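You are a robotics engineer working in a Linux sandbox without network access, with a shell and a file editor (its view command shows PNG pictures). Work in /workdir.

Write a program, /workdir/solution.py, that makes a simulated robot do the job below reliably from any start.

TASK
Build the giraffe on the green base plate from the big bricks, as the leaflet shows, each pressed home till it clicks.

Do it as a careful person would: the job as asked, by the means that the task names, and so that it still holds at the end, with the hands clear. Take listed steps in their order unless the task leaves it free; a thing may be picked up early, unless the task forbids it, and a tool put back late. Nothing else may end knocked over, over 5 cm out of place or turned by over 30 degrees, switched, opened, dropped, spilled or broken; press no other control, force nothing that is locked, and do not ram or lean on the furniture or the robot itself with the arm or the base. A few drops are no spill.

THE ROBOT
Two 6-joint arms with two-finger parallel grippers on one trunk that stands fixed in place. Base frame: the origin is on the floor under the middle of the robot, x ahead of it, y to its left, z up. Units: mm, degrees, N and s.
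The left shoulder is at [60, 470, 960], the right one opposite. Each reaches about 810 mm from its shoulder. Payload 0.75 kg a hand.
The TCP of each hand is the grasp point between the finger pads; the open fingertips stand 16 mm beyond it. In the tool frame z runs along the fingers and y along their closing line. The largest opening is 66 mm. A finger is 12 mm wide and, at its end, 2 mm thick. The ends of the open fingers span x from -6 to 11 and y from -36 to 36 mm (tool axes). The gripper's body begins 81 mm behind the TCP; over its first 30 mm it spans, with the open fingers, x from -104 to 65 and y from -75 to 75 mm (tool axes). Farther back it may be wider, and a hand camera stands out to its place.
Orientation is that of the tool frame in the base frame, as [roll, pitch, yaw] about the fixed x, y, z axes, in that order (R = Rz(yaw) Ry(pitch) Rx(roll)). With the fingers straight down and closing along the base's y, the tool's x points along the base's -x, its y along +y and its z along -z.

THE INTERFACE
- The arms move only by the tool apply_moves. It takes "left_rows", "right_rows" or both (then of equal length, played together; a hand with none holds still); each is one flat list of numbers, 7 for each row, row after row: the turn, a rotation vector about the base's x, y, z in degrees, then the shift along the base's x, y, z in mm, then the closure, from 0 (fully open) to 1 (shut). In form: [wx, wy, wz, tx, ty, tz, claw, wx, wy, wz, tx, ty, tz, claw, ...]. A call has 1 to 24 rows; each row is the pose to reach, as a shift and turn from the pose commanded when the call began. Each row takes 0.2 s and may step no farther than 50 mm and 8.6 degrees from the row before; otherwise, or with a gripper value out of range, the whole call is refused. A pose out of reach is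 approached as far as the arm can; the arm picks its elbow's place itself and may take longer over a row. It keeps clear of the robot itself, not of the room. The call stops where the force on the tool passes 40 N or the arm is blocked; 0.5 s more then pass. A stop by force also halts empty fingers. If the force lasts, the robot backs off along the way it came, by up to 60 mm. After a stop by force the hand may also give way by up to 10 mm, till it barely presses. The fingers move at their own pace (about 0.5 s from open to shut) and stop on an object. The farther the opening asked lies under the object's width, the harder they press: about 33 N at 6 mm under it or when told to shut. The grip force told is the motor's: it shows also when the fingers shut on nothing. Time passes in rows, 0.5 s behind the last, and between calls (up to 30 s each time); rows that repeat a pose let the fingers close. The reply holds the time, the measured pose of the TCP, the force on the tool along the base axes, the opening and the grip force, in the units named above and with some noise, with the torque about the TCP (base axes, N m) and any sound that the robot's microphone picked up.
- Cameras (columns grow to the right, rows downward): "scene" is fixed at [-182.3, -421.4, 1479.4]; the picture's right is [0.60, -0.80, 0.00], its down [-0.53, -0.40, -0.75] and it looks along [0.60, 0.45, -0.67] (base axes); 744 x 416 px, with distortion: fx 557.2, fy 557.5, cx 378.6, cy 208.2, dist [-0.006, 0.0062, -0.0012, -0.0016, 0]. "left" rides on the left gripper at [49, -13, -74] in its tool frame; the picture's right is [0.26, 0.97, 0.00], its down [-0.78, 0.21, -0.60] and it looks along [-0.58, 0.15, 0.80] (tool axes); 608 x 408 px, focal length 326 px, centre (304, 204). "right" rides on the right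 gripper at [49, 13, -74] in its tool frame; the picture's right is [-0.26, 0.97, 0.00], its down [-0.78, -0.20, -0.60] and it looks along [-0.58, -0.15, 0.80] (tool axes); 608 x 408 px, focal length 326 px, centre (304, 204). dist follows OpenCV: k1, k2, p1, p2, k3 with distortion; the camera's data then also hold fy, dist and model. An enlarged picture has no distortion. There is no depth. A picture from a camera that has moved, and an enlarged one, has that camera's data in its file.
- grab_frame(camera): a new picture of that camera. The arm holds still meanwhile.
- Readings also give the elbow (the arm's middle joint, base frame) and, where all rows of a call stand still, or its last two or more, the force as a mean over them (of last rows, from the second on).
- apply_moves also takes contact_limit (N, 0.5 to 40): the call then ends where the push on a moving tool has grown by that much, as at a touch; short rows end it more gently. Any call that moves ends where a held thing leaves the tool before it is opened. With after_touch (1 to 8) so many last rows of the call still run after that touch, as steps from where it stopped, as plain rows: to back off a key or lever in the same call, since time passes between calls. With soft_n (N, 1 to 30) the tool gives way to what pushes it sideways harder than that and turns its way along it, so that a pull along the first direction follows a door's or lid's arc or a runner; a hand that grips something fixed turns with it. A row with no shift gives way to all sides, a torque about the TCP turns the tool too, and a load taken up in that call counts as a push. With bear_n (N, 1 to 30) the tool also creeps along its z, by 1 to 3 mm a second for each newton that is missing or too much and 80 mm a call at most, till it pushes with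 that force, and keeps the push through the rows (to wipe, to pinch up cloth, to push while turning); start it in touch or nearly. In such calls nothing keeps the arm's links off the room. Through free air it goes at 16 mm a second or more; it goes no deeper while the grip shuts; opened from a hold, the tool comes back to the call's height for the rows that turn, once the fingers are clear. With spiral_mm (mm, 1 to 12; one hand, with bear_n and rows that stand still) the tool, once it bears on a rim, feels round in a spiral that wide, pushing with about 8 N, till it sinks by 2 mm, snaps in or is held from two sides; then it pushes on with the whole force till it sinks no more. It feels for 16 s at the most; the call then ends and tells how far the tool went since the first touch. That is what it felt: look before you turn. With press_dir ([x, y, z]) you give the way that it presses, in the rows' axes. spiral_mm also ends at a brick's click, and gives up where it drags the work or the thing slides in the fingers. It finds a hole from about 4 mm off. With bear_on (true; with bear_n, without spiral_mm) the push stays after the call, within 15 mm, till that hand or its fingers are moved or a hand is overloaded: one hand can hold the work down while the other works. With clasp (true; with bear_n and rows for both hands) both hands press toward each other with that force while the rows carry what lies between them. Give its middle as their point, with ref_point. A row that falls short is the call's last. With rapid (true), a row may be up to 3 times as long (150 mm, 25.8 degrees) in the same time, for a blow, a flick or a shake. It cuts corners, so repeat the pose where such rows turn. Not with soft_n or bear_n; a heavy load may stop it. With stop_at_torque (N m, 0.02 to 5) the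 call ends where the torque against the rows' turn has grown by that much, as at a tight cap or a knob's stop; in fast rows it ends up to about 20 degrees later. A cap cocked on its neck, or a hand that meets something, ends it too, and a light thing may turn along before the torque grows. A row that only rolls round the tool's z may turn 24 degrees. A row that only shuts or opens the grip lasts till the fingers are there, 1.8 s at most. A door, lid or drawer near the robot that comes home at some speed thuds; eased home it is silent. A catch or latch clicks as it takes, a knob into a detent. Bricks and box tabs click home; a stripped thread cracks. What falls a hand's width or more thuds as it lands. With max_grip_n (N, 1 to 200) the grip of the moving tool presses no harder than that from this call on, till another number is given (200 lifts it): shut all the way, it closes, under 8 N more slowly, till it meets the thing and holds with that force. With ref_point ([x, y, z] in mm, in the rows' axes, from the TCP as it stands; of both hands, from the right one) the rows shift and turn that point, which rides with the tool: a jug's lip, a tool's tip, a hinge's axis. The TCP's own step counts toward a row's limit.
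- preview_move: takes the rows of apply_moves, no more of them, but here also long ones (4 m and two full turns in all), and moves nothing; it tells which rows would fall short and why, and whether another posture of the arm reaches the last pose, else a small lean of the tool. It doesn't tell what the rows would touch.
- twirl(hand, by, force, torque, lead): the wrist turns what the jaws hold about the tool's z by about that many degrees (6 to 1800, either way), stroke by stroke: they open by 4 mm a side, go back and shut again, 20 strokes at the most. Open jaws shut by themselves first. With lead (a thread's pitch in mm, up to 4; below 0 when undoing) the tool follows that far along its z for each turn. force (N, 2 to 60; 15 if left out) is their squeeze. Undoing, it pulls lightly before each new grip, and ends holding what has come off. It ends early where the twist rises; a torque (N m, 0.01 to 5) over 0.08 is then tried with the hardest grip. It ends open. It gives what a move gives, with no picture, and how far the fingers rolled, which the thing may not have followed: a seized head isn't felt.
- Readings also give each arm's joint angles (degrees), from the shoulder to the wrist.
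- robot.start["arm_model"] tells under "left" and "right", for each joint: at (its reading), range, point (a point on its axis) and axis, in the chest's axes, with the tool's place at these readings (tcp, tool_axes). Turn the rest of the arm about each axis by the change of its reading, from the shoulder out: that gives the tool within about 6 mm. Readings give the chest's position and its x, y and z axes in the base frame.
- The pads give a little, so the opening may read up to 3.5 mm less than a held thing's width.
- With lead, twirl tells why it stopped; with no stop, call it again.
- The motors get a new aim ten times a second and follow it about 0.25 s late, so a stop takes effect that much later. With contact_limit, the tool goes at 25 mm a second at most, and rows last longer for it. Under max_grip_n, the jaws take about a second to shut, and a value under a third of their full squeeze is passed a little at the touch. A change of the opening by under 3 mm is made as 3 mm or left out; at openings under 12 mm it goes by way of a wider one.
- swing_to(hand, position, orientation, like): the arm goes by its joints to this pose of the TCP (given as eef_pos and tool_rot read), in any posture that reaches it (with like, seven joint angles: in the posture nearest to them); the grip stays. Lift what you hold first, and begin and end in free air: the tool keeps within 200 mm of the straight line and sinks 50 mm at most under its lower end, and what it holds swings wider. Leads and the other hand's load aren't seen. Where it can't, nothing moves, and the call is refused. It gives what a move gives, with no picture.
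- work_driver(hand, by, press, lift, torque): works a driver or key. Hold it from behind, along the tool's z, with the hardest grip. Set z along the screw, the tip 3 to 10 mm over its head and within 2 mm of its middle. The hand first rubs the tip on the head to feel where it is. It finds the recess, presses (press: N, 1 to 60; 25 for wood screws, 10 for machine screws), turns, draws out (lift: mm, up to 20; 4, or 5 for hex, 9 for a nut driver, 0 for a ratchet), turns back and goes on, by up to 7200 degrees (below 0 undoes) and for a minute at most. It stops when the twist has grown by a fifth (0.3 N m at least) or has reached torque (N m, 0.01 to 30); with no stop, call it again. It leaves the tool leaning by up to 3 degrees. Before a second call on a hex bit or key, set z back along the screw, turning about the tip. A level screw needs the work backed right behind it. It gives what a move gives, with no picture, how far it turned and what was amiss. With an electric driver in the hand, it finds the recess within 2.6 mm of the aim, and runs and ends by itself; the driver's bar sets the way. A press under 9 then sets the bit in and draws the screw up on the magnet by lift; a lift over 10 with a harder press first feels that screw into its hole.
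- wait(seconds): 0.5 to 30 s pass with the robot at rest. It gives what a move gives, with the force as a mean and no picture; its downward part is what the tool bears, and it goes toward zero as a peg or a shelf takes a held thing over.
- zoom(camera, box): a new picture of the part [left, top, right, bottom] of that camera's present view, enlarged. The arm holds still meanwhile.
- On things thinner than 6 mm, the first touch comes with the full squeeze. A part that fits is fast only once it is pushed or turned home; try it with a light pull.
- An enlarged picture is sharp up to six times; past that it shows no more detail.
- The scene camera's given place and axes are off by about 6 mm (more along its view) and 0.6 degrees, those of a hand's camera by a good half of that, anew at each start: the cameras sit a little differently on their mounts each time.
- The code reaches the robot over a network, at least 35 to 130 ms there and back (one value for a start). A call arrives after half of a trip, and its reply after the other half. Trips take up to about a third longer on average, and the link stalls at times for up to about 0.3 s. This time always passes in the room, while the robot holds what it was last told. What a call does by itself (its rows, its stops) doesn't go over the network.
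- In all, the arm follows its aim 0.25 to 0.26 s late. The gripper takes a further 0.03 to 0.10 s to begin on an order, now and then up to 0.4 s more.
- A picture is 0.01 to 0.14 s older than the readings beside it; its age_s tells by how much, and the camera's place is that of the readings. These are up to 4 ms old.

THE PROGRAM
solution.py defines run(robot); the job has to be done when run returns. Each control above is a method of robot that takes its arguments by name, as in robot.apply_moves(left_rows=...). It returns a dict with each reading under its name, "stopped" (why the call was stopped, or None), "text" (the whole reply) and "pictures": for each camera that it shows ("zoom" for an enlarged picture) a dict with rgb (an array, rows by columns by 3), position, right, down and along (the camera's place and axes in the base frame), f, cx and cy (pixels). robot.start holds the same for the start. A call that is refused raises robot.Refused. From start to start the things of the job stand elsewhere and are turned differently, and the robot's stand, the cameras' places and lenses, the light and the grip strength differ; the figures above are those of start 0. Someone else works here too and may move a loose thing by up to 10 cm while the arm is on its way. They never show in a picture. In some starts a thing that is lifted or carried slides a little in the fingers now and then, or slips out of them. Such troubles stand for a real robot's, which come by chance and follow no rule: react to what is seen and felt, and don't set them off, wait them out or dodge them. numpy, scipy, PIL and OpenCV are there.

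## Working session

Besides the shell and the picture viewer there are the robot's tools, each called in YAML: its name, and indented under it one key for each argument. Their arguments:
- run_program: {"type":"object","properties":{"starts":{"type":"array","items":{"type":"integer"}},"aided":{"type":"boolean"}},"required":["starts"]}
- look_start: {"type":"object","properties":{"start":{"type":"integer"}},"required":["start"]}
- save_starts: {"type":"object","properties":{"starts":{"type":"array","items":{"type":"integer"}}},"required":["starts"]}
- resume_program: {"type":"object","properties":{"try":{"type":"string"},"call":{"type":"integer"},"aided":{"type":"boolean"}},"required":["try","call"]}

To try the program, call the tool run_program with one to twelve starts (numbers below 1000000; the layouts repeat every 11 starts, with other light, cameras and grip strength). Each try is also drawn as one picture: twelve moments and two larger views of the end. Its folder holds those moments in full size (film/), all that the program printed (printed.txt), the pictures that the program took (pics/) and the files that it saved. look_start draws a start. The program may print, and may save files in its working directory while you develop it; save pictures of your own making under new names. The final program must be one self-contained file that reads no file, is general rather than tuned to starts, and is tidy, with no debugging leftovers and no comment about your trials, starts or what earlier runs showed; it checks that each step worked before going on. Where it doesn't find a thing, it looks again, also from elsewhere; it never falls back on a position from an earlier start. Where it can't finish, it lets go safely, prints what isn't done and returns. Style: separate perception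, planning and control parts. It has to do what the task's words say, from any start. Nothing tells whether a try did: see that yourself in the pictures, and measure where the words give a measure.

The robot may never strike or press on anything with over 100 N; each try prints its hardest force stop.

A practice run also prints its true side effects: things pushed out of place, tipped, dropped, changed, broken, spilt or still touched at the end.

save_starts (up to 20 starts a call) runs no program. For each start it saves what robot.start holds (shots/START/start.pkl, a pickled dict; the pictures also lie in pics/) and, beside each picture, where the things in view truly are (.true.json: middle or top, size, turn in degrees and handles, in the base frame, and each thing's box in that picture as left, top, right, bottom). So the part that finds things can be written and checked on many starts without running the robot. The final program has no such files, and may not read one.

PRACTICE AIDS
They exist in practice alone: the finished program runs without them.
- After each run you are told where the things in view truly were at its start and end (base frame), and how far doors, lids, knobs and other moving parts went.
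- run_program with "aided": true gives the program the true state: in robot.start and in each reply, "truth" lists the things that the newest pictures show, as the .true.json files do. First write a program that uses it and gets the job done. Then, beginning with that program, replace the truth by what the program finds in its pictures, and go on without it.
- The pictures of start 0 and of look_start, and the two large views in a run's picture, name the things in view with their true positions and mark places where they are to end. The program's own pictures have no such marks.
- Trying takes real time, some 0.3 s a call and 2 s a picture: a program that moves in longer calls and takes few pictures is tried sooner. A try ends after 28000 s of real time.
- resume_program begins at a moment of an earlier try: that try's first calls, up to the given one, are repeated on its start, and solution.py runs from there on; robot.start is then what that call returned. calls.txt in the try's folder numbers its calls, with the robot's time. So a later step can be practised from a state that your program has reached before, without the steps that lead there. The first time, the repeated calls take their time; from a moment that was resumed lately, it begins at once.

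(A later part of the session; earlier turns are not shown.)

run_program:
  starts: [22,23,24,25,26,27,28,29,31,32]
  aided: true

```text
start 22: the program ran to its end; ended at 636 s after 506 calls; force stops 0; side effects: none; picture: runs/020_start22/film.png
truly, at the start (base frame, mm): green base plate middle [291.0, 4.0, 735.0], turned 171.0 degrees; brown two-by-two brick middle [409.0, 267.0, 742.0], turned -54.0 degrees; brown two-by-two brick middle [429.0, -48.0, 742.0], turned -115.0 degrees; yellow two-by-two brick middle [512.0, -45.0, 742.0], turned 98.0 degrees; yellow two-by-two brick middle [293.0, 111.0, 742.0], turned -122.0 degrees; yellow two-by-six brick middle [506.0, 256.0, 742.0], turned 76.0 degrees; orange two-by-two sloped brick middle [286.0, -103.0, 742.0], turned -68.0 degrees; orange two-by-two brick middle [411.0, 152.0, 742.0], turned -65.0 degrees; yellow two-by-two brick middle [491.0, -198.0, 742.0], turned 54.0 degrees; orange two-by-two brick middle [312.0, -170.0, 742.0], turned 69.0 degrees; yellow two-by-three brick middle [419.0, 31.0, 742.0], turned -167.0 degrees; brown two-by-two building plate middle [253.0, 265.0, 735.0], turned 81.0 degrees; electric cross screwdriver middle [368.0, 389.0, 889.0], turned 0.0 degrees; way bar (green end pushed in: it drives in; red: o middle [368.0, 384.0, 838.0], slid to 5.0 (shut -5.0, open 5.0); cross screwdriver middle [451.0, 390.0, 831.0], turned 0.0 degrees; electric cross screwdriver shaft middle [368.0, 390.0, 785.0], turned to -0.0 degrees (shut 0.0, open 360.0)
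truly, at the end (base frame, mm): green base plate middle [289.0, 2.0, 735.0], turned 173.0 degrees; brown two-by-two brick middle [257.0, 6.0, 748.0], turned 173.0 degrees; brown two-by-two brick middle [321.0, -2.0, 748.0], turned -97.0 degrees; yellow two-by-two brick middle [321.0, -2.0, 767.0], turned 173.0 degrees; yellow two-by-two brick middle [257.0, 6.0, 767.0], turned 173.0 degrees; yellow two-by-six brick middle [289.0, 2.0, 787.0], turned 173.0 degrees; orange two-by-two sloped brick middle [257.0, 6.0, 806.0], turned 173.0 degrees; orange two-by-two brick middle [321.0, -2.0, 806.0], turned -97.0 degrees; yellow two-by-two brick middle [321.0, -2.0, 825.0], turned -7.0 degrees; orange two-by-two brick middle [321.0, -2.0, 844.0], turned 83.0 degrees; yellow two-by-three brick middle [329.0, -3.0, 863.0], turned 173.0 degrees; brown two-by-two building plate middle [321.0, -2.0, 876.0], turned 173.0 degrees; electric cross screwdriver middle [368.0, 389.0, 889.0], turned 0.0 degrees; way bar (green end pushed in: it drives in; red: o middle [368.0, 384.0, 838.0], slid to 5.0 (shut -5.0, open 5.0); cross screwdriver middle [451.0, 390.0, 831.0], turned 0.0 degrees; tool block middle [410.0, 390.0, 765.0], turned 0.0 degrees
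truly, parts that move: way bar (green end pushed in: it drives in; red: o slides from -5 (shut) to 5 (open) mm: 5 at the start, 5 to 5 on the way, 5 at the end; electric cross screwdriver shaft turns from 0 (shut) to 360 (open) degrees: -0 at the start, -0 to -0 on the way, -0 at the end
The giraffe is built.

start 23: the program ran to its end; ended at 704 s after 520 calls; force stops 0; side effects: none; picture: runs/020_start23/film.png
truly, at the start (base frame, mm): green base plate middle [294.0, 68.0, 735.0], turned 32.0 degrees; brown two-by-two brick middle [479.0, 140.0, 742.0], turned -58.0 degrees; brown two-by-two brick middle [344.0, -156.0, 742.0], turned -91.0 degrees; yellow two-by-two brick middle [463.0, -109.0, 742.0], turned 77.0 degrees; yellow two-by-two brick middle [402.0, 213.0, 742.0], turned -99.0 degrees; yellow two-by-six brick middle [461.0, 239.0, 742.0], turned 84.0 degrees; orange two-by-two sloped brick middle [440.0, 8.0, 742.0], turned -69.0 degrees; orange two-by-two brick middle [413.0, 138.0, 742.0], turned -101.0 degrees; yellow two-by-two brick middle [494.0, -204.0, 742.0], turned 111.0 degrees; orange two-by-two brick middle [525.0, -120.0, 742.0], turned 76.0 degrees; yellow two-by-three brick middle [525.0, -38.0, 742.0], turned 108.0 degrees; brown two-by-two building plate middle [398.0, 277.0, 735.0], turned 55.0 degrees; electric cross screwdriver middle [368.0, 389.0, 889.0], turned 0.0 degrees; way bar (green end pushed in: it drives in; red: o middle [368.0, 384.0, 838.0], slid to 5.0 (shut -5.0, open 5.0); cross screwdriver middle [451.0, 390.0, 831.0], turned 0.0 degrees; electric cross screwdriver shaft middle [368.0, 390.0, 785.0], turned to -0.0 degrees (shut 0.0, open 360.0)
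truly, at the end (base frame, mm): green base plate middle [290.0, 78.0, 735.0], turned 33.0 degrees; brown two-by-two brick middle [263.0, 61.0, 748.0], turned 123.0 degrees; brown two-by-two brick middle [317.0, 96.0, 748.0], turned -147.0 degrees; yellow two-by-two brick middle [317.0, 96.0, 767.0], turned 33.0 degrees; yellow two-by-two brick middle [263.0, 61.0, 767.0], turned -147.0 degrees; yellow two-by-six brick middle [290.0, 78.0, 787.0], turned -147.0 degrees; orange two-by-two sloped brick middle [263.0, 61.0, 806.0], turned -147.0 degrees; orange two-by-two brick middle [317.0, 95.0, 806.0], turned -57.0 degrees; yellow two-by-two brick middle [317.0, 95.0, 825.0], turned 33.0 degrees; orange two-by-two brick middle [317.0, 95.0, 844.0], turned 33.0 degrees; yellow two-by-three brick middle [324.0, 99.0, 863.0], turned -147.0 degrees; brown two-by-two building plate middle [318.0, 95.0, 876.0], turned 123.0 degrees; electric cross screwdriver middle [368.0, 389.0, 889.0], turned 0.0 degrees; way bar (green end pushed in: it drives in; red: o middle [368.0, 384.0, 838.0], slid to 5.0 (shut -5.0, open 5.0); cross screwdriver middle [451.0, 390.0, 831.0], turned 0.0 degrees; tool block middle [410.0, 390.0, 765.0], turned 0.0 degrees
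truly, parts that move: way bar (green end pushed in: it drives in; red: o slides from -5 (shut) to 5 (open) mm: 5 at the start, 5 to 5 on the way, 5 at the end; electric cross screwdriver shaft turns from 0 (shut) to 360 (open) degrees: -0 at the start, -0 to -0 on the way, -0 at the end
The giraffe is built.

start 24: the program ran to its end; ended at 673 s after 490 calls; force stops 0; side effects: none; picture: runs/020_start24/film.png
truly, at the start (base frame, mm): green base plate middle [406.0, 101.0, 735.0], turned 126.0 degrees; brown two-by-two brick middle [453.0, 344.0, 742.0], turned -89.0 degrees; brown two-by-two brick middle [387.0, -23.0, 742.0], turned -51.0 degrees; yellow two-by-two brick middle [556.0, -47.0, 742.0], turned 111.0 degrees; yellow two-by-two brick middle [563.0, 134.0, 742.0], turned -88.0 degrees; yellow two-by-six brick middle [547.0, 280.0, 742.0], turned 118.0 degrees; orange two-by-two sloped brick middle [408.0, -85.0, 742.0], turned -82.0 degrees; orange two-by-two brick middle [366.0, 246.0, 742.0], turned -70.0 degrees; yellow two-by-two brick middle [572.0, -114.0, 742.0], turned 66.0 degrees; orange two-by-two brick middle [424.0, -138.0, 742.0], turned 75.0 degrees; yellow two-by-three brick middle [533.0, 17.0, 742.0], turned 45.0 degrees; brown two-by-two building plate middle [459.0, 242.0, 735.0], turned 119.0 degrees; electric cross screwdriver middle [418.0, 439.0, 889.0], turned 0.0 degrees; way bar (green end pushed in: it drives in; red: o middle [418.0, 434.0, 838.0], slid to 5.0 (shut -5.0, open 5.0); cross screwdriver middle [501.0, 440.0, 831.0], turned 0.0 degrees; electric cross screwdriver shaft middle [418.0, 440.0, 785.0], turned to -0.0 degrees (shut 0.0, open 360.0)
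truly, at the end (base frame, mm): green base plate middle [404.0, 104.0, 735.0], turned 125.0 degrees; brown two-by-two brick middle [386.0, 131.0, 748.0], turned -55.0 degrees; brown two-by-two brick middle [422.0, 78.0, 748.0], turned -145.0 degrees; yellow two-by-two brick middle [422.0, 78.0, 767.0], turned 35.0 degrees; yellow two-by-two brick middle [386.0, 131.0, 767.0], turned -146.0 degrees; yellow two-by-six brick middle [404.0, 104.0, 787.0], turned -55.0 degrees; orange two-by-two sloped brick middle [386.0, 131.0, 806.0], turned 125.0 degrees; orange two-by-two brick middle [422.0, 78.0, 806.0], turned -146.0 degrees; yellow two-by-two brick middle [422.0, 78.0, 825.0], turned 34.0 degrees; orange two-by-two brick middle [421.0, 79.0, 848.0], turned 35.0 degrees; yellow two-by-three brick middle [533.0, 17.0, 742.0], turned 45.0 degrees; brown two-by-two building plate middle [459.0, 242.0, 735.0], turned 119.0 degrees; electric cross screwdriver middle [418.0, 439.0, 889.0], turned 0.0 degrees; way bar (green end pushed in: it drives in; red: o middle [418.0, 434.0, 838.0], slid to 5.0 (shut -5.0, open 5.0); cross screwdriver middle [501.0, 440.0, 831.0], turned 0.0 degrees; electric cross screwdriver shaft middle [418.0, 440.0, 785.0], turned to -0.0 degrees (shut 0.0, open 360.0)
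truly, parts that move: way bar (green end pushed in: it drives in; red: o slides from -5 (shut) to 5 (open) mm: 5 at the start, 5 to 5 on the way, 5 at the end; electric cross screwdriver shaft turns from 0 (shut) to 360 (open) degrees: -0 at the start, -0 to -0 on the way, -0 at the end
Not finished: the orange 2x2 brick does not go home. Still to be put on: orange 2x2 brick, yellow 2x3 brick, brown 2x2 plate.

start 25: the program ran to its end; ended at 3417 s after 3025 calls; force stops 0; side effects: none; picture: runs/020_start25/film.png
truly, at the start (base frame, mm): green base plate middle [423.0, 33.0, 735.0], turned 77.0 degrees; brown two-by-two brick middle [466.0, 295.0, 742.0], turned -69.0 degrees; brown two-by-two brick middle [317.0, -20.0, 742.0], turned -89.0 degrees; yellow two-by-two brick middle [557.0, -88.0, 742.0], turned 98.0 degrees; yellow two-by-two brick middle [547.0, 129.0, 742.0], turned -88.0 degrees; yellow two-by-six brick middle [536.0, 244.0, 742.0], turned 79.0 degrees; orange two-by-two sloped brick middle [324.0, -85.0, 742.0], turned -90.0 degrees; orange two-by-two brick middle [399.0, 150.0, 742.0], turned -110.0 degrees; yellow two-by-two brick middle [585.0, -146.0, 742.0], turned 120.0 degrees; orange two-by-two brick middle [484.0, -185.0, 742.0], turned 112.0 degrees; yellow two-by-three brick middle [551.0, 42.0, 742.0], turned -82.0 degrees; brown two-by-two building plate middle [474.0, 213.0, 735.0], turned 120.0 degrees; electric cross screwdriver middle [418.0, 389.0, 889.0], turned 0.0 degrees; way bar (green end pushed in: it drives in; red: o middle [418.0, 384.0, 838.0], slid to 5.0 (shut -5.0, open 5.0); cross screwdriver middle [501.0, 390.0, 831.0], turned 0.0 degrees; electric cross screwdriver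 shaft middle [417.0, 390.0, 785.0], turned to -0.0 degrees (shut 0.0, open 360.0)
truly, at the end (base frame, mm): green base plate middle [360.0, 57.0, 735.0], turned 80.0 degrees; brown two-by-two brick middle [355.0, 25.0, 748.0], turned -10.0 degrees; brown two-by-two brick middle [366.0, 88.0, 748.0], turned -100.0 degrees; yellow two-by-two brick middle [366.0, 88.0, 767.0], turned 170.0 degrees; yellow two-by-two brick middle [355.0, 25.0, 767.0], turned 80.0 degrees; yellow two-by-six brick middle [360.0, 57.0, 787.0], turned 80.0 degrees; orange two-by-two sloped brick middle [355.0, 25.0, 806.0], turned -100.0 degrees; orange two-by-two brick middle [366.0, 88.0, 806.0], turned 80.0 degrees; yellow two-by-two brick middle [366.0, 88.0, 825.0], turned 170.0 degrees; orange two-by-two brick middle [366.0, 88.0, 844.0], turned -10.0 degrees; yellow two-by-three brick middle [367.0, 96.0, 863.0], turned -100.0 degrees; brown two-by-two building plate middle [366.0, 89.0, 876.0], turned -10.0 degrees; electric cross screwdriver middle [418.0, 389.0, 889.0], turned 0.0 degrees; way bar (green end pushed in: it drives in; red: o middle [418.0, 384.0, 838.0], slid to 5.0 (shut -5.0, open 5.0); cross screwdriver middle [501.0, 390.0, 831.0], turned 0.0 degrees; electric cross screwdriver shaft middle [417.0, 390.0, 785.0], turned to -0.0 degrees (shut 0.0, open 360.0)
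truly, parts that move: way bar (green end pushed in: it drives in; red: o slides from -5 (shut) to 5 (open) mm: 5 at the start, 5 to 5 on the way, 5 at the end; electric cross screwdriver shaft turns from 0 (shut) to 360 (open) degrees: -0 at the start, -0 to -0 on the way, -0 at the end
Step 10: the yellow 2x3 brick would not catch on its studs; trying again.
Step 10: the yellow 2x3 brick would not catch on its studs; trying again.
Step 10: the yellow 2x3 brick would not catch on its studs; trying again.
Step 10: the yellow 2x3 brick would not catch on its studs; trying again.
Step 10: the yellow 2x3 brick would not catch on its studs; trying again.
Step 10: the yellow 2x3 brick would not catch on its studs; trying again.
Step 10: the yellow 2x3 brick would not catch on its studs; trying again.
Step 10: the yellow 2x3 brick would not catch on its studs; trying again.
The giraffe is built.

start 26: the program ran to its end; ended at 576 s after 420 calls; force stops 0; side effects: none; picture: runs/020_start26/film.png
truly, at the start (base frame, mm): green base plate middle [440.0, 114.0, 735.0], turned -80.0 degrees; brown two-by-two brick middle [513.0, 342.0, 742.0], turned -114.0 degrees; brown two-by-two brick middle [318.0, 50.0, 742.0], turned -109.0 degrees; yellow two-by-two brick middle [546.0, -10.0, 742.0], turned 79.0 degrees; yellow two-by-two brick middle [376.0, 232.0, 742.0], turned -72.0 degrees; yellow two-by-six brick middle [562.0, 234.0, 742.0], turned 103.0 degrees; orange two-by-two sloped brick middle [445.0, -46.0, 742.0], turned -72.0 degrees; orange two-by-two brick middle [490.0, 219.0, 742.0], turned -99.0 degrees; yellow two-by-two brick middle [509.0, -108.0, 742.0], turned 83.0 degrees; orange two-by-two brick middle [558.0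, 57.0, 742.0], turned 109.0 degrees; yellow two-by-three brick middle [288.0, 151.0, 742.0], turned 4.0 degrees; brown two-by-two building plate middle [288.0, 289.0, 735.0], turned 102.0 degrees; electric cross screwdriver middle [418.0, 489.0, 889.0], turned 0.0 degrees; way bar (green end pushed in: it drives in; red: o middle [418.0, 484.0, 838.0], slid to 5.0 (shut -5.0, open 5.0); cross screwdriver middle [501.0, 490.0, 831.0], turned 0.0 degrees; electric cross screwdriver shaft middle [418.0, 490.0, 785.0], turned to -0.0 degrees (shut 0.0, open 360.0)
truly, at the end (base frame, mm): green base plate middle [442.0, 121.0, 735.0], turned -81.0 degrees; brown two-by-two brick middle [437.0, 153.0, 748.0], turned -81.0 degrees; yellow two-by-two brick middle [447.0, 90.0, 825.0], turned 10.0 degrees; yellow two-by-two brick middle [437.0, 153.0, 767.0], turned -171.0 degrees; yellow two-by-six brick middle [442.0, 121.0, 787.0], turned -81.0 degrees; orange two-by-two sloped brick middle [437.0, 153.0, 806.0], turned 99.0 degrees; orange two-by-two brick middle [537.0, 77.0, 742.0], turned 109.0 degrees; yellow two-by-three brick middle [288.0, 151.0, 742.0], turned 4.0 degrees; brown two-by-two building plate middle [288.0, 289.0, 735.0], turned 102.0 degrees; electric cross screwdriver middle [418.0, 489.0, 889.0], turned 0.0 degrees; cross screwdriver middle [501.0, 490.0, 831.0], turned 0.0 degrees; tool block middle [460.0, 490.0, 765.0], turned 0.0 degrees; flower badge middle [310.0, 585.0, 736.0], turned -90.0 degrees; fittings block middle [470.0, 585.0, 742.0], turned -90.0 degrees; pivot pin middle [495.0, 585.0, 754.0], turned -90.0 degrees; pivot pin middle [545.0, 585.0, 754.0], turned -90.0 degrees
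truly, parts that move: way bar (green end pushed in: it drives in; red: o slides from -5 (shut) to 5 (open) mm: 5 at the start, 5 to 5 on the way, 5 at the end; electric cross screwdriver shaft turns from 0 (shut) to 360 (open) degrees: -0 at the start, -0 to -0 on the way, -0 at the end
Not finished: the orange 2x2 brick is out of reach. Still to be put on: orange 2x2 brick, yellow 2x3 brick, brown 2x2 plate.

start 27: the program ran to its end; ended at 1042 s after 482 calls; force stops 0; side effects: none; picture: runs/020_start27/film.png
truly, at the start (base frame, mm): green base plate middle [520.0, -41.0, 735.0], turned -43.0 degrees; brown two-by-two brick middle [531.0, 232.0, 742.0], turned -52.0 degrees; brown two-by-two brick middle [385.0, -59.0, 742.0], turned -57.0 degrees; yellow two-by-two brick middle [560.0, -156.0, 742.0], turned 98.0 degrees; yellow two-by-two brick middle [498.0, 98.0, 742.0], turned -58.0 degrees; yellow two-by-six brick middle [576.0, 128.0, 742.0], turned 96.0 degrees; orange two-by-two sloped brick middle [502.0, -174.0, 742.0], turned -97.0 degrees; orange two-by-two brick middle [355.0, 7.0, 742.0], turned -53.0 degrees; yellow two-by-two brick middle [559.0, -247.0, 742.0], turned 87.0 degrees; orange two-by-two brick middle [444.0, -161.0, 742.0], turned 82.0 degrees; yellow two-by-three brick middle [360.0, -199.0, 742.0], turned 78.0 degrees; brown two-by-two building plate middle [435.0, 173.0, 735.0], turned 111.0 degrees; electric cross screwdriver middle [468.0, 339.0, 889.0], turned 0.0 degrees; way bar (green end pushed in: it drives in; red: o middle [468.0, 334.0, 838.0], slid to 5.0 (shut -5.0, open 5.0); electric cross screwdriver shaft middle [467.0, 340.0, 785.0], turned to -0.0 degrees (shut 0.0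, open 360.0); cross screwdriver middle [551.0, 340.0, 831.0], turned 0.0 degrees
truly, at the end (base frame, mm): green base plate middle [433.0, -48.0, 735.0], turned -43.0 degrees; brown two-by-two brick middle [410.0, -26.0, 748.0], turned 137.0 degrees; brown two-by-two brick middle [457.0, -70.0, 748.0], turned -43.0 degrees; yellow two-by-two brick middle [457.0, -70.0, 767.0], turned -43.0 degrees; yellow two-by-two brick middle [410.0, -26.0, 767.0], turned 137.0 degrees; yellow two-by-six brick middle [576.0, 128.0, 742.0], turned 96.0 degrees; orange two-by-two sloped brick middle [502.0, -174.0, 742.0], turned -97.0 degrees; orange two-by-two brick middle [355.0, 7.0, 742.0], turned -53.0 degrees; yellow two-by-two brick middle [459.0, -211.0, 746.0], turned 62.0 degrees; orange two-by-two brick middle [444.0, -161.0, 742.0], turned 82.0 degrees; yellow two-by-three brick middle [360.0, -199.0, 742.0], turned 78.0 degrees; brown two-by-two building plate middle [435.0, 173.0, 735.0], turned 111.0 degrees; electric cross screwdriver middle [468.0, 339.0, 889.0], turned 0.0 degrees; way bar (green end pushed in: it drives in; red: o middle [468.0, 334.0, 838.0], slid to 5.0 (shut -5.0, open 5.0); cross screwdriver middle [551.0, 340.0, 831.0], turned 0.0 degrees; electric cross screwdriver shaft middle [467.0, 340.0, 785.0], turned to -0.0 degrees (shut 0.0, open 360.0)
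truly, parts that move: way bar (green end pushed in: it drives in; red: o slides from -5 (shut) to 5 (open) mm: 5 at the start, 5 to 5 on the way, 5 at the end; electric cross screwdriver shaft turns from 0 (shut) to 360 (open) degrees: -0 at the start, -0 to -0 on the way, -0 at the end
Step 3: the right arm stopped: stopped in row 7 (right hand): the held thing left the tool; the commanded pose is now the measured one; trying again.
Step 3: the fingers met something; trying again.
Not finished: the yellow 2x2 brick could not be put on. Still to be put on: yellow 2x2 brick, yellow 2x6 brick, orange sloped brick, orange 2x2 brick, yellow 2x2 brick, orange 2x2 brick, yellow 2x3 brick, brown 2x2 plate.

start 28: the program ran to its end; ended at 762 s after 602 calls; force stops 0; side effects: none; picture: runs/020_start28/film.png
truly, at the start (base frame, mm): green base plate middle [402.0, 198.0, 735.0], turned -175.0 degrees; brown two-by-two brick middle [319.0, 311.0, 742.0], turned -81.0 degrees; brown two-by-two brick middle [526.0, 53.0, 742.0], turned -84.0 degrees; yellow two-by-two brick middle [452.0, 108.0, 742.0], turned 83.0 degrees; yellow two-by-two brick middle [584.0, 195.0, 742.0], turned -89.0 degrees; yellow two-by-six brick middle [513.0, 249.0, 742.0], turned 82.0 degrees; orange two-by-two sloped brick middle [444.0, 20.0, 742.0], turned -126.0 degrees; orange two-by-two brick middle [291.0, 216.0, 742.0], turned -84.0 degrees; yellow two-by-two brick middle [389.0, -86.0, 742.0], turned 117.0 degrees; orange two-by-two brick middle [539.0, -33.0, 742.0], turned 73.0 degrees; yellow two-by-three brick middle [368.0, 112.0, 742.0], turned -2.0 degrees; brown two-by-two building plate middle [506.0, 359.0, 735.0], turned 98.0 degrees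; electric cross screwdriver middle [418.0, 489.0, 889.0], turned 0.0 degrees; way bar (green end pushed in: it drives in; red: o middle [418.0, 484.0, 838.0], slid to 5.0 (shut -5.0, open 5.0); cross screwdriver middle [501.0, 490.0, 831.0], turned 0.0 degrees; electric cross screwdriver shaft middle [417.0, 490.0, 785.0], turned to -0.0 degrees (shut 0.0, open 360.0)
truly, at the end (base frame, mm): green base plate middle [391.0, 206.0, 735.0], turned -174.0 degrees; brown two-by-two brick middle [359.0, 202.0, 748.0], turned 6.0 degrees; yellow two-by-two brick middle [359.0, 202.0, 767.0], turned 96.0 degrees; yellow two-by-six brick middle [391.0, 206.0, 787.0], turned 6.0 degrees; orange two-by-two sloped brick middle [359.0, 202.0, 806.0], turned -174.0 degrees; orange two-by-two brick middle [422.0, 209.0, 806.0], turned -84.0 degrees; yellow two-by-two brick middle [422.0, 209.0, 825.0], turned 96.0 degrees; orange two-by-two brick middle [422.0, 209.0, 844.0], turned 96.0 degrees; yellow two-by-three brick middle [430.0, 210.0, 863.0], turned 6.0 degrees; brown two-by-two building plate middle [423.0, 209.0, 876.0], turned -174.0 degrees; electric cross screwdriver middle [418.0, 489.0, 889.0], turned 0.0 degrees; cross screwdriver middle [501.0, 490.0, 831.0], turned 0.0 degrees; tool block middle [460.0, 490.0, 765.0], turned 0.0 degrees; flower badge middle [310.0, 585.0, 736.0], turned -90.0 degrees; fittings block middle [470.0, 585.0, 742.0], turned -90.0 degrees; door handle middle [475.0, 655.0, 748.0], turned -90.0 degrees
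truly, parts that move: way bar (green end pushed in: it drives in; red: o slides from -5 (shut) to 5 (open) mm: 5 at the start, 5 to 5 on the way, 5 at the end; electric cross screwdriver shaft turns from 0 (shut) to 360 (open) degrees: -0 at the start, -0 to -0 on the way, -0 at the end
The giraffe is built.

start 29: the program ran to its end; ended at 549 s after 415 calls; force stops 0; side effects: none; picture: runs/020_start29/film.png
truly, at the start (base frame, mm): green base plate middle [459.0, 70.0, 735.0], turned 60.0 degrees; brown two-by-two brick middle [461.0, 321.0, 742.0], turned -91.0 degrees; brown two-by-two brick middle [357.0, -83.0, 742.0], turned -88.0 degrees; yellow two-by-two brick middle [541.0, -52.0, 742.0], turned 89.0 degrees; yellow two-by-two brick middle [481.0, 222.0, 742.0], turned -110.0 degrees; yellow two-by-six brick middle [548.0, 250.0, 742.0], turned 88.0 degrees; orange two-by-two sloped brick middle [430.0, -62.0, 742.0], turned -120.0 degrees; orange two-by-two brick middle [303.0, 206.0, 742.0], turned -102.0 degrees; yellow two-by-two brick middle [536.0, -114.0, 742.0], turned 77.0 degrees; orange two-by-two brick middle [351.0, 6.0, 742.0], turned 108.0 degrees; yellow two-by-three brick middle [308.0, 130.0, 742.0], turned -28.0 degrees; brown two-by-two building plate middle [343.0, 310.0, 735.0], turned 83.0 degrees; electric cross screwdriver middle [418.0, 439.0, 889.0], turned 0.0 degrees; way bar (green end pushed in: it drives in; red: o middle [418.0, 434.0, 838.0], slid to 5.0 (shut -5.0, open 5.0); cross screwdriver middle [501.0, 440.0, 831.0], turned 0.0 degrees; electric cross screwdriver shaft middle [418.0, 440.0, 785.0], turned to -0.0 degrees (shut 0.0, open 360.0)
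truly, at the end (base frame, mm): green base plate middle [461.0, 67.0, 735.0], turned 59.0 degrees; brown two-by-two brick middle [445.0, 40.0, 748.0], turned -31.0 degrees; brown two-by-two brick middle [477.0, 95.0, 748.0], turned -121.0 degrees; yellow two-by-two brick middle [477.0, 95.0, 767.0], turned 60.0 degrees; yellow two-by-two brick middle [445.0, 40.0, 767.0], turned 149.0 degrees; yellow two-by-six brick middle [461.0, 67.0, 787.0], turned 59.0 degrees; orange two-by-two sloped brick middle [445.0, 40.0, 806.0], turned -121.0 degrees; orange two-by-two brick middle [303.0, 206.0, 742.0], turned -102.0 degrees; yellow two-by-two brick middle [536.0, -114.0, 742.0], turned 77.0 degrees; orange two-by-two brick middle [351.0, 6.0, 742.0], turned 108.0 degrees; yellow two-by-three brick middle [308.0, 130.0, 742.0], turned -28.0 degrees; brown two-by-two building plate middle [343.0, 310.0, 735.0], turned 83.0 degrees; electric cross screwdriver middle [418.0, 439.0, 889.0], turned 0.0 degrees; way bar (green end pushed in: it drives in; red: o middle [418.0, 434.0, 838.0], slid to 5.0 (shut -5.0, open 5.0); cross screwdriver middle [501.0, 440.0, 831.0], turned 0.0 degrees; electric cross screwdriver shaft middle [418.0, 440.0, 785.0], turned to -0.0 degrees (shut 0.0, open 360.0)
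truly, parts that move: way bar (green end pushed in: it drives in; red: o slides from -5 (shut) to 5 (open) mm: 5 at the start, 5 to 5 on the way, 5 at the end; electric cross screwdriver shaft turns from 0 (shut) to 360 (open) degrees: -0 at the start, -0 to -0 on the way, -0 at the end
Not finished: the orange sloped brick does not go home. Still to be put on: orange sloped brick, orange 2x2 brick, yellow 2x2 brick, orange 2x2 brick, yellow 2x3 brick, brown 2x2 plate.

start 31: the program ran to its end; ended at 1051 s after 834 calls; force stops 0; side effects: none; picture: runs/020_start31/film.png
truly, at the start (base frame, mm): green base plate middle [457.0, 28.0, 735.0], turned -111.0 degrees; brown two-by-two brick middle [443.0, 253.0, 742.0], turned -58.0 degrees; brown two-by-two brick middle [324.0, -45.0, 742.0], turned -89.0 degrees; yellow two-by-two brick middle [485.0, -102.0, 742.0], turned 69.0 degrees; yellow two-by-two brick middle [330.0, 112.0, 742.0], turned -65.0 degrees; yellow two-by-six brick middle [539.0, 185.0, 742.0], turned 119.0 degrees; orange two-by-two sloped brick middle [433.0, -96.0, 742.0], turned -90.0 degrees; orange two-by-two brick middle [255.0, 103.0, 742.0], turned -73.0 degrees; yellow two-by-two brick middle [574.0, -54.0, 742.0], turned 59.0 degrees; orange two-by-two brick middle [391.0, -158.0, 742.0], turned 117.0 degrees; yellow two-by-three brick middle [562.0, -130.0, 742.0], turned 47.0 degrees; brown two-by-two building plate middle [362.0, 193.0, 735.0], turned 117.0 degrees; electric cross screwdriver middle [368.0, 389.0, 889.0], turned 0.0 degrees; way bar (green end pushed in: it drives in; red: o middle [368.0, 384.0, 838.0], slid to 5.0 (shut -5.0, open 5.0); cross screwdriver middle [451.0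, 390.0, 831.0], turned 0.0 degrees; electric cross screwdriver shaft middle [368.0, 390.0, 785.0], turned to -0.0 degrees (shut 0.0, open 360.0)
truly, at the end (base frame, mm): green base plate middle [347.0, 60.0, 735.0], turned -125.0 degrees; brown two-by-two brick middle [366.0, 86.0, 748.0], turned -35.0 degrees; brown two-by-two brick middle [329.0, 34.0, 748.0], turned -125.0 degrees; yellow two-by-two brick middle [366.0, 86.0, 767.0], turned 55.0 degrees; yellow two-by-two brick middle [329.0, 34.0, 767.0], turned -125.0 degrees; yellow two-by-six brick middle [347.0, 60.0, 786.0], turned -125.0 degrees; orange two-by-two sloped brick middle [329.0, 34.0, 806.0], turned -125.0 degrees; orange two-by-two brick middle [366.0, 86.0, 806.0], turned 145.0 degrees; yellow two-by-two brick middle [366.0, 86.0, 825.0], turned 55.0 degrees; orange two-by-two brick middle [366.0, 86.0, 844.0], turned 55.0 degrees; yellow two-by-three brick middle [370.0, 92.0, 863.0], turned -125.0 degrees; brown two-by-two building plate middle [366.0, 86.0, 876.0], turned -125.0 degrees; electric cross screwdriver middle [368.0, 389.0, 889.0], turned 0.0 degrees; way bar (green end pushed in: it drives in; red: o middle [368.0, 384.0, 838.0], slid to 5.0 (shut -5.0, open 5.0); cross screwdriver middle [451.0, 390.0, 831.0], turned 0.0 degrees; electric cross screwdriver shaft middle [368.0, 390.0, 785.0], turned to -0.0 degrees (shut 0.0, open 360.0)
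truly, parts that move: way bar (green end pushed in: it drives in; red: o slides from -5 (shut) to 5 (open) mm: 5 at the start, 5 to 5 on the way, 5 at the end; electric cross screwdriver shaft turns from 0 (shut) to 360 (open) degrees: -0 at the start, -0 to -0 on the way, -0 at the end
Step 10: the yellow 2x3 brick would not catch on its studs; trying again.
The giraffe is built.

start 32: the program ran to its end; ended at 1148 s after 932 calls; force stops 0; side effects: none; picture: runs/020_start32/film.png
truly, at the start (base frame, mm): green base plate middle [440.0, 30.0, 735.0], turned 3.0 degrees; brown two-by-two brick middle [279.0, 177.0, 742.0], turned -59.0 degrees; brown two-by-two brick middle [294.0, -55.0, 742.0], turned -95.0 degrees; yellow two-by-two brick middle [511.0, -70.0, 742.0], turned 90.0 degrees; yellow two-by-two brick middle [439.0, 163.0, 742.0], turned -78.0 degrees; yellow two-by-six brick middle [530.0, 196.0, 742.0], turned 72.0 degrees; orange two-by-two sloped brick middle [422.0, -85.0, 742.0], turned -77.0 degrees; orange two-by-two brick middle [346.0, 166.0, 742.0], turned -70.0 degrees; yellow two-by-two brick middle [485.0, -195.0, 742.0], turned 80.0 degrees; orange two-by-two brick middle [346.0, -129.0, 742.0], turned 125.0 degrees; yellow two-by-three brick middle [283.0, -162.0, 742.0], turned 174.0 degrees; brown two-by-two building plate middle [413.0, 281.0, 735.0], turned 80.0 degrees; electric cross screwdriver middle [368.0, 389.0, 889.0], turned 0.0 degrees; way bar (green end pushed in: it drives in; red: o middle [368.0, 384.0, 838.0], slid to 5.0 (shut -5.0, open 5.0); cross screwdriver middle [451.0, 390.0, 831.0], turned 0.0 degrees; electric cross screwdriver shaft middle [367.0, 390.0, 785.0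], turned to -0.0 degrees (shut 0.0, open 360.0)
truly, at the end (base frame, mm): green base plate middle [443.0, 96.0, 735.0], turned 130.0 degrees; brown two-by-two brick middle [423.0, 120.0, 748.0], turned 40.0 degrees; brown two-by-two brick middle [464.0, 71.0, 749.0], turned -50.0 degrees; yellow two-by-two brick middle [422.0, 120.0, 767.0], turned 130.0 degrees; yellow two-by-two brick middle [422.0, 120.0, 825.0], turned 40.0 degrees; yellow two-by-six brick middle [443.0, 96.0, 787.0], turned -50.0 degrees; orange two-by-two sloped brick middle [463.0, 71.0, 806.0], turned -50.0 degrees; orange two-by-two brick middle [422.0, 120.0, 806.0], turned 40.0 degrees; yellow two-by-two brick middle [464.0, 71.0, 768.0], turned 130.0 degrees; orange two-by-two brick middle [422.0, 121.0, 844.0], turned 130.0 degrees; yellow two-by-three brick middle [416.0, 127.0, 863.0], turned 130.0 degrees; brown two-by-two building plate middle [421.0, 121.0, 876.0], turned 130.0 degrees; electric cross screwdriver middle [368.0, 389.0, 889.0], turned 0.0 degrees; way bar (green end pushed in: it drives in; red: o middle [368.0, 384.0, 838.0], slid to 5.0 (shut -5.0, open 5.0); cross screwdriver middle [451.0, 390.0, 831.0], turned 0.0 degrees; electric cross screwdriver shaft middle [367.0, 390.0, 785.0], turned to -0.0 degrees (shut 0.0, open 360.0)
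truly, parts that move: way bar (green end pushed in: it drives in; red: o slides from -5 (shut) to 5 (open) mm: 5 at the start, 5 to 5 on the way, 5 at the end; electric cross screwdriver shaft turns from 0 (shut) to 360 (open) degrees: -0 at the start, -0 to -0 on the way, -0 at the end
Step 10: the yellow 2x3 brick would not catch on its studs; trying again.
Step 10: the base plate is not where it was; trying again.
The giraffe is built.
```

```bash
cd /workdir; for s in 25 31 32; do echo "== $s"; awk '/SEAT yellow 2x3/{f=1} f' runs/020_start$s/out.txt | grep -v "route\|offset?" | head -42 | cut -c1-120; done
```

```text
== 25
[527] SEAT yellow 2x3 brick left 0.0
[529]   in hand 0.81 [ 3.52 -0.08 22.75] moved [ 0.07 -0.15 -0.05  0.23  0.06 -0.02]
[529]   base 0.78 s 0.5 [404.19  32.75  75.85]
[529]   off [-0.33 -1.85 28.26  0.31  0.34  0.61]
[530]    at [ 0.09 -0.11  4.36  0.04 -0.12  0.06] landing [-0.47  0.53]
[531]    at [-1.01 -0.    1.57  0.11 -0.06 -0.13] landing [-1.22  0.23]
[532]    at [-1.   -0.6   1.07  0.06 -0.1  -0.1 ] landing [-1.14 -0.44]
[533]    at [-0.91 -0.58  1.13  0.29 -0.38 -0.22] landing [-1.05 -0.41]
[534]    at [-0.91 -0.58  1.13  0.3  -0.39 -0.22] landing [-1.06 -0.41]
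[535]    at [-0.94 -0.58  1.1   0.51 -0.62 -0.08] landing [-1.09 -0.41]
[536]    at [-0.94 -0.58  1.2   0.5  -0.63 -0.08] landing [-1.1 -0.4]
[537]    at [-0.94 -0.58  1.2   0.5  -0.63 -0.08] landing [-1.1 -0.4]
[538]    at [-0.75 -0.6   1.18  0.67 -0.86 -0.27] landing [-0.9  -0.42]
[539]    at [-0.69 -0.64  1.25  0.79 -1.05 -0.24] landing [-0.85 -0.45]
[541]    landed [ 1.38 -0.8   0.22  0.73 -1.49 -0.27] [0.1, -0.2, 6.3]
[542]   in hand 0.81 [ 3.55 -0.16 22.66] moved [ 0.03 -0.08 -0.1   0.14 -0.03 -0.03]
[542]   base 0.66 s 4.4 [403.68  32.99  75.38]
[542]   off [-0.67 -6.78  3.44  2.09 -1.38  0.18]
[544]    at [ 0.01  0.83  0.5   0.21 -0.24  0.16] landing [-0.05  0.91]
[545]    at [ 0.8  -0.41  0.89 -0.21 -0.57  0.14] landing [ 0.69 -0.28]
[546]    at [ 0.36  0.39  1.39 -0.19 -0.54  0.16] landing [0.18 0.61]
[547]    at [ 0.52 -0.59  1.51 -0.43 -0.63  0.16] landing [ 0.33 -0.36]
[548]    at [-0.04 -0.84  1.62 -0.52 -0.46  0.14] landing [-0.25 -0.59]
[549]    at [-0.05 -0.73  1.52 -0.48 -0.43  0.15] landing [-0.25 -0.5 ]
[550]    at [ 0.04 -0.73  1.42 -0.48 -0.43  0.15] landing [-0.14 -0.51]
[551]    at [-0.88  0.46  1.43 -0.17 -0.18  0.16] landing [-1.06  0.67]
[552]    at [ 0.34  0.14  1.01 -0.27 -0.43  0.15] landing [0.21 0.29]
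[553]    landed [ 0.18  0.52 -0.59 -0.06 -0.3   0.15] [-4.4, 5.5, 0.9]
[554]   in hand 0.79 [ 3.55 -0.16 22.64] moved [ 0.01 -0.   -0.02  0.13  0.02  0.06]
[554]   base 0.81 s 2.3 [397.2   35.42  75.44]
[554]   off [ 1.75 -2.53  5.13 -2.22  1.12  0.15]
[556]    at [ 0.6  -0.34  3.68 -0.11 -0.14  0.02] landing [0.13 0.22]
[557]    at [ 0.24  0.46  0.97  0.17  0.01 -0.04] landing [0.11 0.62]
[558]    at [ 0.12  0.33  0.98  0.11  0.06 -0.02] landing [-0.01  0.48]
[559]    at [ 0.12  0.23  0.88  0.1   0.06 -0.02] landing [0.   0.37]
[560]    landed [ 0.23 -0.1   0.88  0.01  0.03 -0.01] [0.7, 0.5, 5.6]
[561]   in hand 0.81 [ 3.56 -0.09 22.68] moved [ 0.01  0.07  0.04 -0.09 -0.03 -0.12]
[561]   base 0.77 s 1.7 [392.77  35.38  75.21]
[561]   off [ 0.36 -3.08  5.35  0.23 -0.67  0.28]
[563]    at [-0.45 -1.79  1.61 -0.07  0.09 -0.16] landing [-0.66 -1.54]
[564]    at [-0.37 -1.45  1.58 -0.   -0.13 -0.12] landing [-0.58 -1.2 ]
[565]    at [-0.38 -1.34  1.59 -0.02 -0.14 -0.12] landing [-0.59 -1.09]
== 31
[486] SEAT yellow 2x3 brick left 180.0
[489]   in hand 0.84 [ 4.32 -0.36 22.31] moved [ 0.16 -0.17 -0.15  0.12  0.31 -0.05]
[489]   base 0.82 s 1.0 [432.09  53.85  66.44]
[489]   off [-0.87  1.9  28.94 -0.27  0.05  0.64]
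[490]    at [ 0.44  0.47  2.03 -0.11  0.05  0.01] landing [0.16 0.75]
[491]    at [ 0.53  0.28  0.93 -0.12  0.04  0.  ] landing [0.39 0.41]
[492]    at [ 0.53  0.27  0.53 -0.13  0.04 -0.  ] landing [0.46 0.34]
[493]    at [ 0.53  0.37  0.53 -0.12  0.04  0.  ] landing [0.46 0.44]
[494]    at [-1.01  0.29  0.58 -0.13  0.43 -0.07] landing [-1.09  0.37]
[495]    at [-0.97  0.23  0.6  -0.05  0.34 -0.21] landing [-1.05  0.31]
[496]    at [-0.91  0.27  0.64  0.1   0.18 -0.07] landing [-1.    0.36]
[497]    at [-0.91  0.17  0.64  0.09  0.17 -0.07] landing [-1.    0.26]
[498]    at [-0.9   0.18  0.64  0.12  0.15 -0.08] landing [-0.99  0.27]
[499]    at [-0.81  0.08  0.65  0.11  0.13 -0.08] landing [-0.9   0.17]
[501]    landed [ 1.15 -1.33  0.37 -0.29 -0.35 -0.09] [1.2, -0.7, 9.1]
[502]   in hand 0.84 [ 4.29 -0.44 22.27] moved [-0.03 -0.08 -0.05  0.23 -0.13  0.11]
[502]   base 0.82 s 0.9 [431.46  52.06  65.92]
[502]   off [-1.12  0.89  5.21  0.2  -0.46  0.32]
[504]    at [ 1.37 -0.77  1.19 -0.13 -0.36  0.02] landing [ 1.21 -0.6 ]
[505]    at [ 1.37 -0.79  0.88 -0.17 -0.35  0.03] landing [ 1.25 -0.67]
[506]    at [-0.88 -0.38  0.82 -0.05  0.26  0.12] landing [-0.99 -0.26]
[507]    at [-0.18 -0.95  1.03 -0.17  0.01  0.1 ] landing [-0.32 -0.81]
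[508]    at [-0.   -1.05  1.06 -0.1  -0.15 -0.  ] landing [-0.15 -0.9 ]
[509]    at [-0.09 -1.03  1.06 -0.06 -0.16 -0.02] landing [-0.24 -0.89]
[510]    at [-0.1  -1.03  1.07 -0.08 -0.18 -0.02] landing [-0.25 -0.88]
[511]    at [-0.1  -1.03  1.07 -0.08 -0.18 -0.02] landing [-0.25 -0.88]
[512]    at [-0.49  0.97  1.01  0.43 -0.09 -0.09] landing [-0.63  1.11]
[513]    at [ 0.   -0.28  0.9   0.3  -0.18 -0.06] landing [-0.12 -0.15]
[514]    landed [ 1.   -1.24  0.91 -0.   -0.44 -0.06] [0.3, 0.1, 9.5]
[515]   in hand 0.83 [ 4.36 -0.49 22.18] moved [ 0.06 -0.05 -0.09 -0.01  0.01 -0.03]
[515]   base 0.82 s 0.7 [430.75  50.32  65.58]
[515]   off [-1.17  0.93  5.42  0.37  0.21  0.32]
[517]    at [ 1.89 -1.39  3.61 -0.32 -0.44 -0.1 ] landing [ 1.41 -0.9 ]
[518]    at [ 0.32  0.15  3.48  0.21  0.1  -0.19] landing [-0.15  0.63]
[519]    at [ 0.92 -0.58  1.08  0.15  0.03 -0.2 ] landing [ 0.78 -0.43]
[520]    at [ 0.31  0.03  1.15  0.33  0.29 -0.18] landing [0.15 0.19]
[521]    landed [ 0.43 -0.08  1.06  0.32  0.28 -0.13] [-3.8, 3.5, 3.8]
[522]   in hand 0.84 [ 4.27 -0.26 22.38] moved [-0.09  0.23  0.19 -0.47 -0.02  0.01]
[522]   base 0.82 s 0.5 [429.48  49.6   65.16]
[522]   off [-1.1   0.93  5.16  0.17  0.15  0.31]
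[524]    at [ 2.14 -2.17  3.93 -0.54 -0.39 -0.36] landing [ 1.62 -1.64]
[525]    at [ 0.14  0.16  3.32 -0.04 -0.03 -0.33] landing [-0.3   0.61]
== 32
[438] SEAT yellow 2x3 brick left 180.0
[441]   in hand 0.82 [ 4.06 -0.14 23.32] moved [-0.01 -0.02  0.01 -0.04  0.08 -0.01]
[441]   base 0.70 s 0.7 [423.86  50.31   4.3 ]
[441]   off [ 0.66 -1.85 26.78 -0.61  0.23  0.13]
[442]    at [-0.21 -1.26  1.89 -0.08 -0.17  0.08] landing [-0.45 -1.01]
[443]    at [-0.   -1.38  1.59 -0.14 -0.19  0.09] landing [-0.2  -1.18]
[444]    at [ 0.19 -1.18  1.59 -0.13 -0.19  0.1 ] landing [-0.01 -0.98]
[445]    at [ 0.3  -1.19  1.38 -0.14 -0.21  0.11] landing [ 0.13 -1.01]
[446]    at [-0.04 -0.28  0.42  0.12 -0.13  0.1 ] landing [-0.09 -0.22]
[447]    landed [ 0.01 -0.15 -0.58  0.15 -0.03  0.12] [-6.1, 6.4, 2.4]
[448]   in hand 0.82 [ 4.04 -0.18 23.26] moved [-0.02 -0.04 -0.06 -0.03  0.02 -0.05]
[448]   base 0.76 s 0.6 [424.46  51.18   4.45]
[448]   off [ 0.71  1.43  4.   -0.33  0.19 -0.04]
[450]    at [-0.54 -0.29  0.48 -0.16  0.16 -0.12] landing [-0.6  -0.22]
[451]    at [-0.8   0.25  0.89 -0.08  0.25 -0.11] landing [-0.91  0.37]
[452]    at [-0.39  0.32  1.19 -0.14  0.22 -0.14] landing [-0.55  0.48]
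[453]    at [-0.17  0.32  1.58 -0.16  0.16 -0.14] landing [-0.37  0.53]
[454]    at [ 1.97 -0.67  1.54 -0.39 -0.38 -0.14] landing [ 1.78 -0.47]
[455]    at [ 2.02 -0.37  1.14 -0.43 -0.28 -0.06] landing [ 1.87 -0.22]
[456]    at [-0.63  1.6   0.52  0.08  0.51 -0.04] landing [-0.69  1.67]
[457]    at [ 0.98 -0.49 -0.56 -0.44  0.07 -0.04] landing [ 0.98 -0.49]
[458]    landed [ 0.76 -0.46 -0.75 -0.43  0.32  0.03] [-5.2, 6.3, 2.8]
[459]   in hand 0.83 [ 4.07 -0.2  23.24] moved [ 0.03 -0.02 -0.02  0.05  0.04  0.01]
[459]   base 0.77 s 0.5 [425.65  52.22   4.42]
[459]   off [ 0.38  1.17  3.2   0.36 -0.37  0.06]
[461]    at [-0.56  0.11  4.87  0.11  0.14 -0.13] landing [-1.16  0.72]
[462]    at [ 0.89 -1.29  5.23 -0.22 -0.23 -0.13] landing [ 0.26 -0.64]
[463]    at [ 0.    0.58 -1.09  0.45  0.17 -0.23] landing [0.   0.58]
[464]    landed [ 0.56  0.02 -1.21  0.26  0.01 -0.23] [3.8, -3.8, 9.6]
[465]   in hand 0.82 [ 4.02 -0.21 23.25] moved [-0.06 -0.    0.    0.02 -0.13  0.02]
[465]   base 0.77 s 0.6 [426.63  53.81   4.17]
[465]   off [ 0.49  1.35  3.36 -0.34 -0.08 -0.01]
[467]    at [ 0.56 -0.87  0.53 -0.13 -0.04 -0.32] landing [ 0.49 -0.8 ]
[468]    at [ 0.04  0.07  0.44  0.03  0.02 -0.27] landing [-0.02  0.13]
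[469]    landed [-0.65  1.08 -1.02  0.31  0.23 -0.31] [-6.9, 6.1, 0.8]
[470]   in hand 0.83 [ 4.04 -0.19 23.25] moved [ 0.03  0.02  0.   -0.02  0.07  0.01]
[470]   base 0.76 s 0.6 [426.62  56.43   3.88]
[470]   off [ 0.5   1.25  3.37 -0.26 -0.12 -0.02]
[472]    at [ 0.43 -1.48  3.02 -0.31 -0.2   0.07] landing [ 0.05 -1.1 ]
[473]    at [-0.19 -1.44  1.23 -0.19 -0.13 -0.  ] landing [-0.34 -1.28]
[474]    at [-0.86 -0.89 -0.45 -0.06 -0.   -0.25] landing [-0.86 -0.89]
[475]    at [-1.99  0.44 -0.68  0.47  0.09 -0.02] landing [-1.99  0.44]
```

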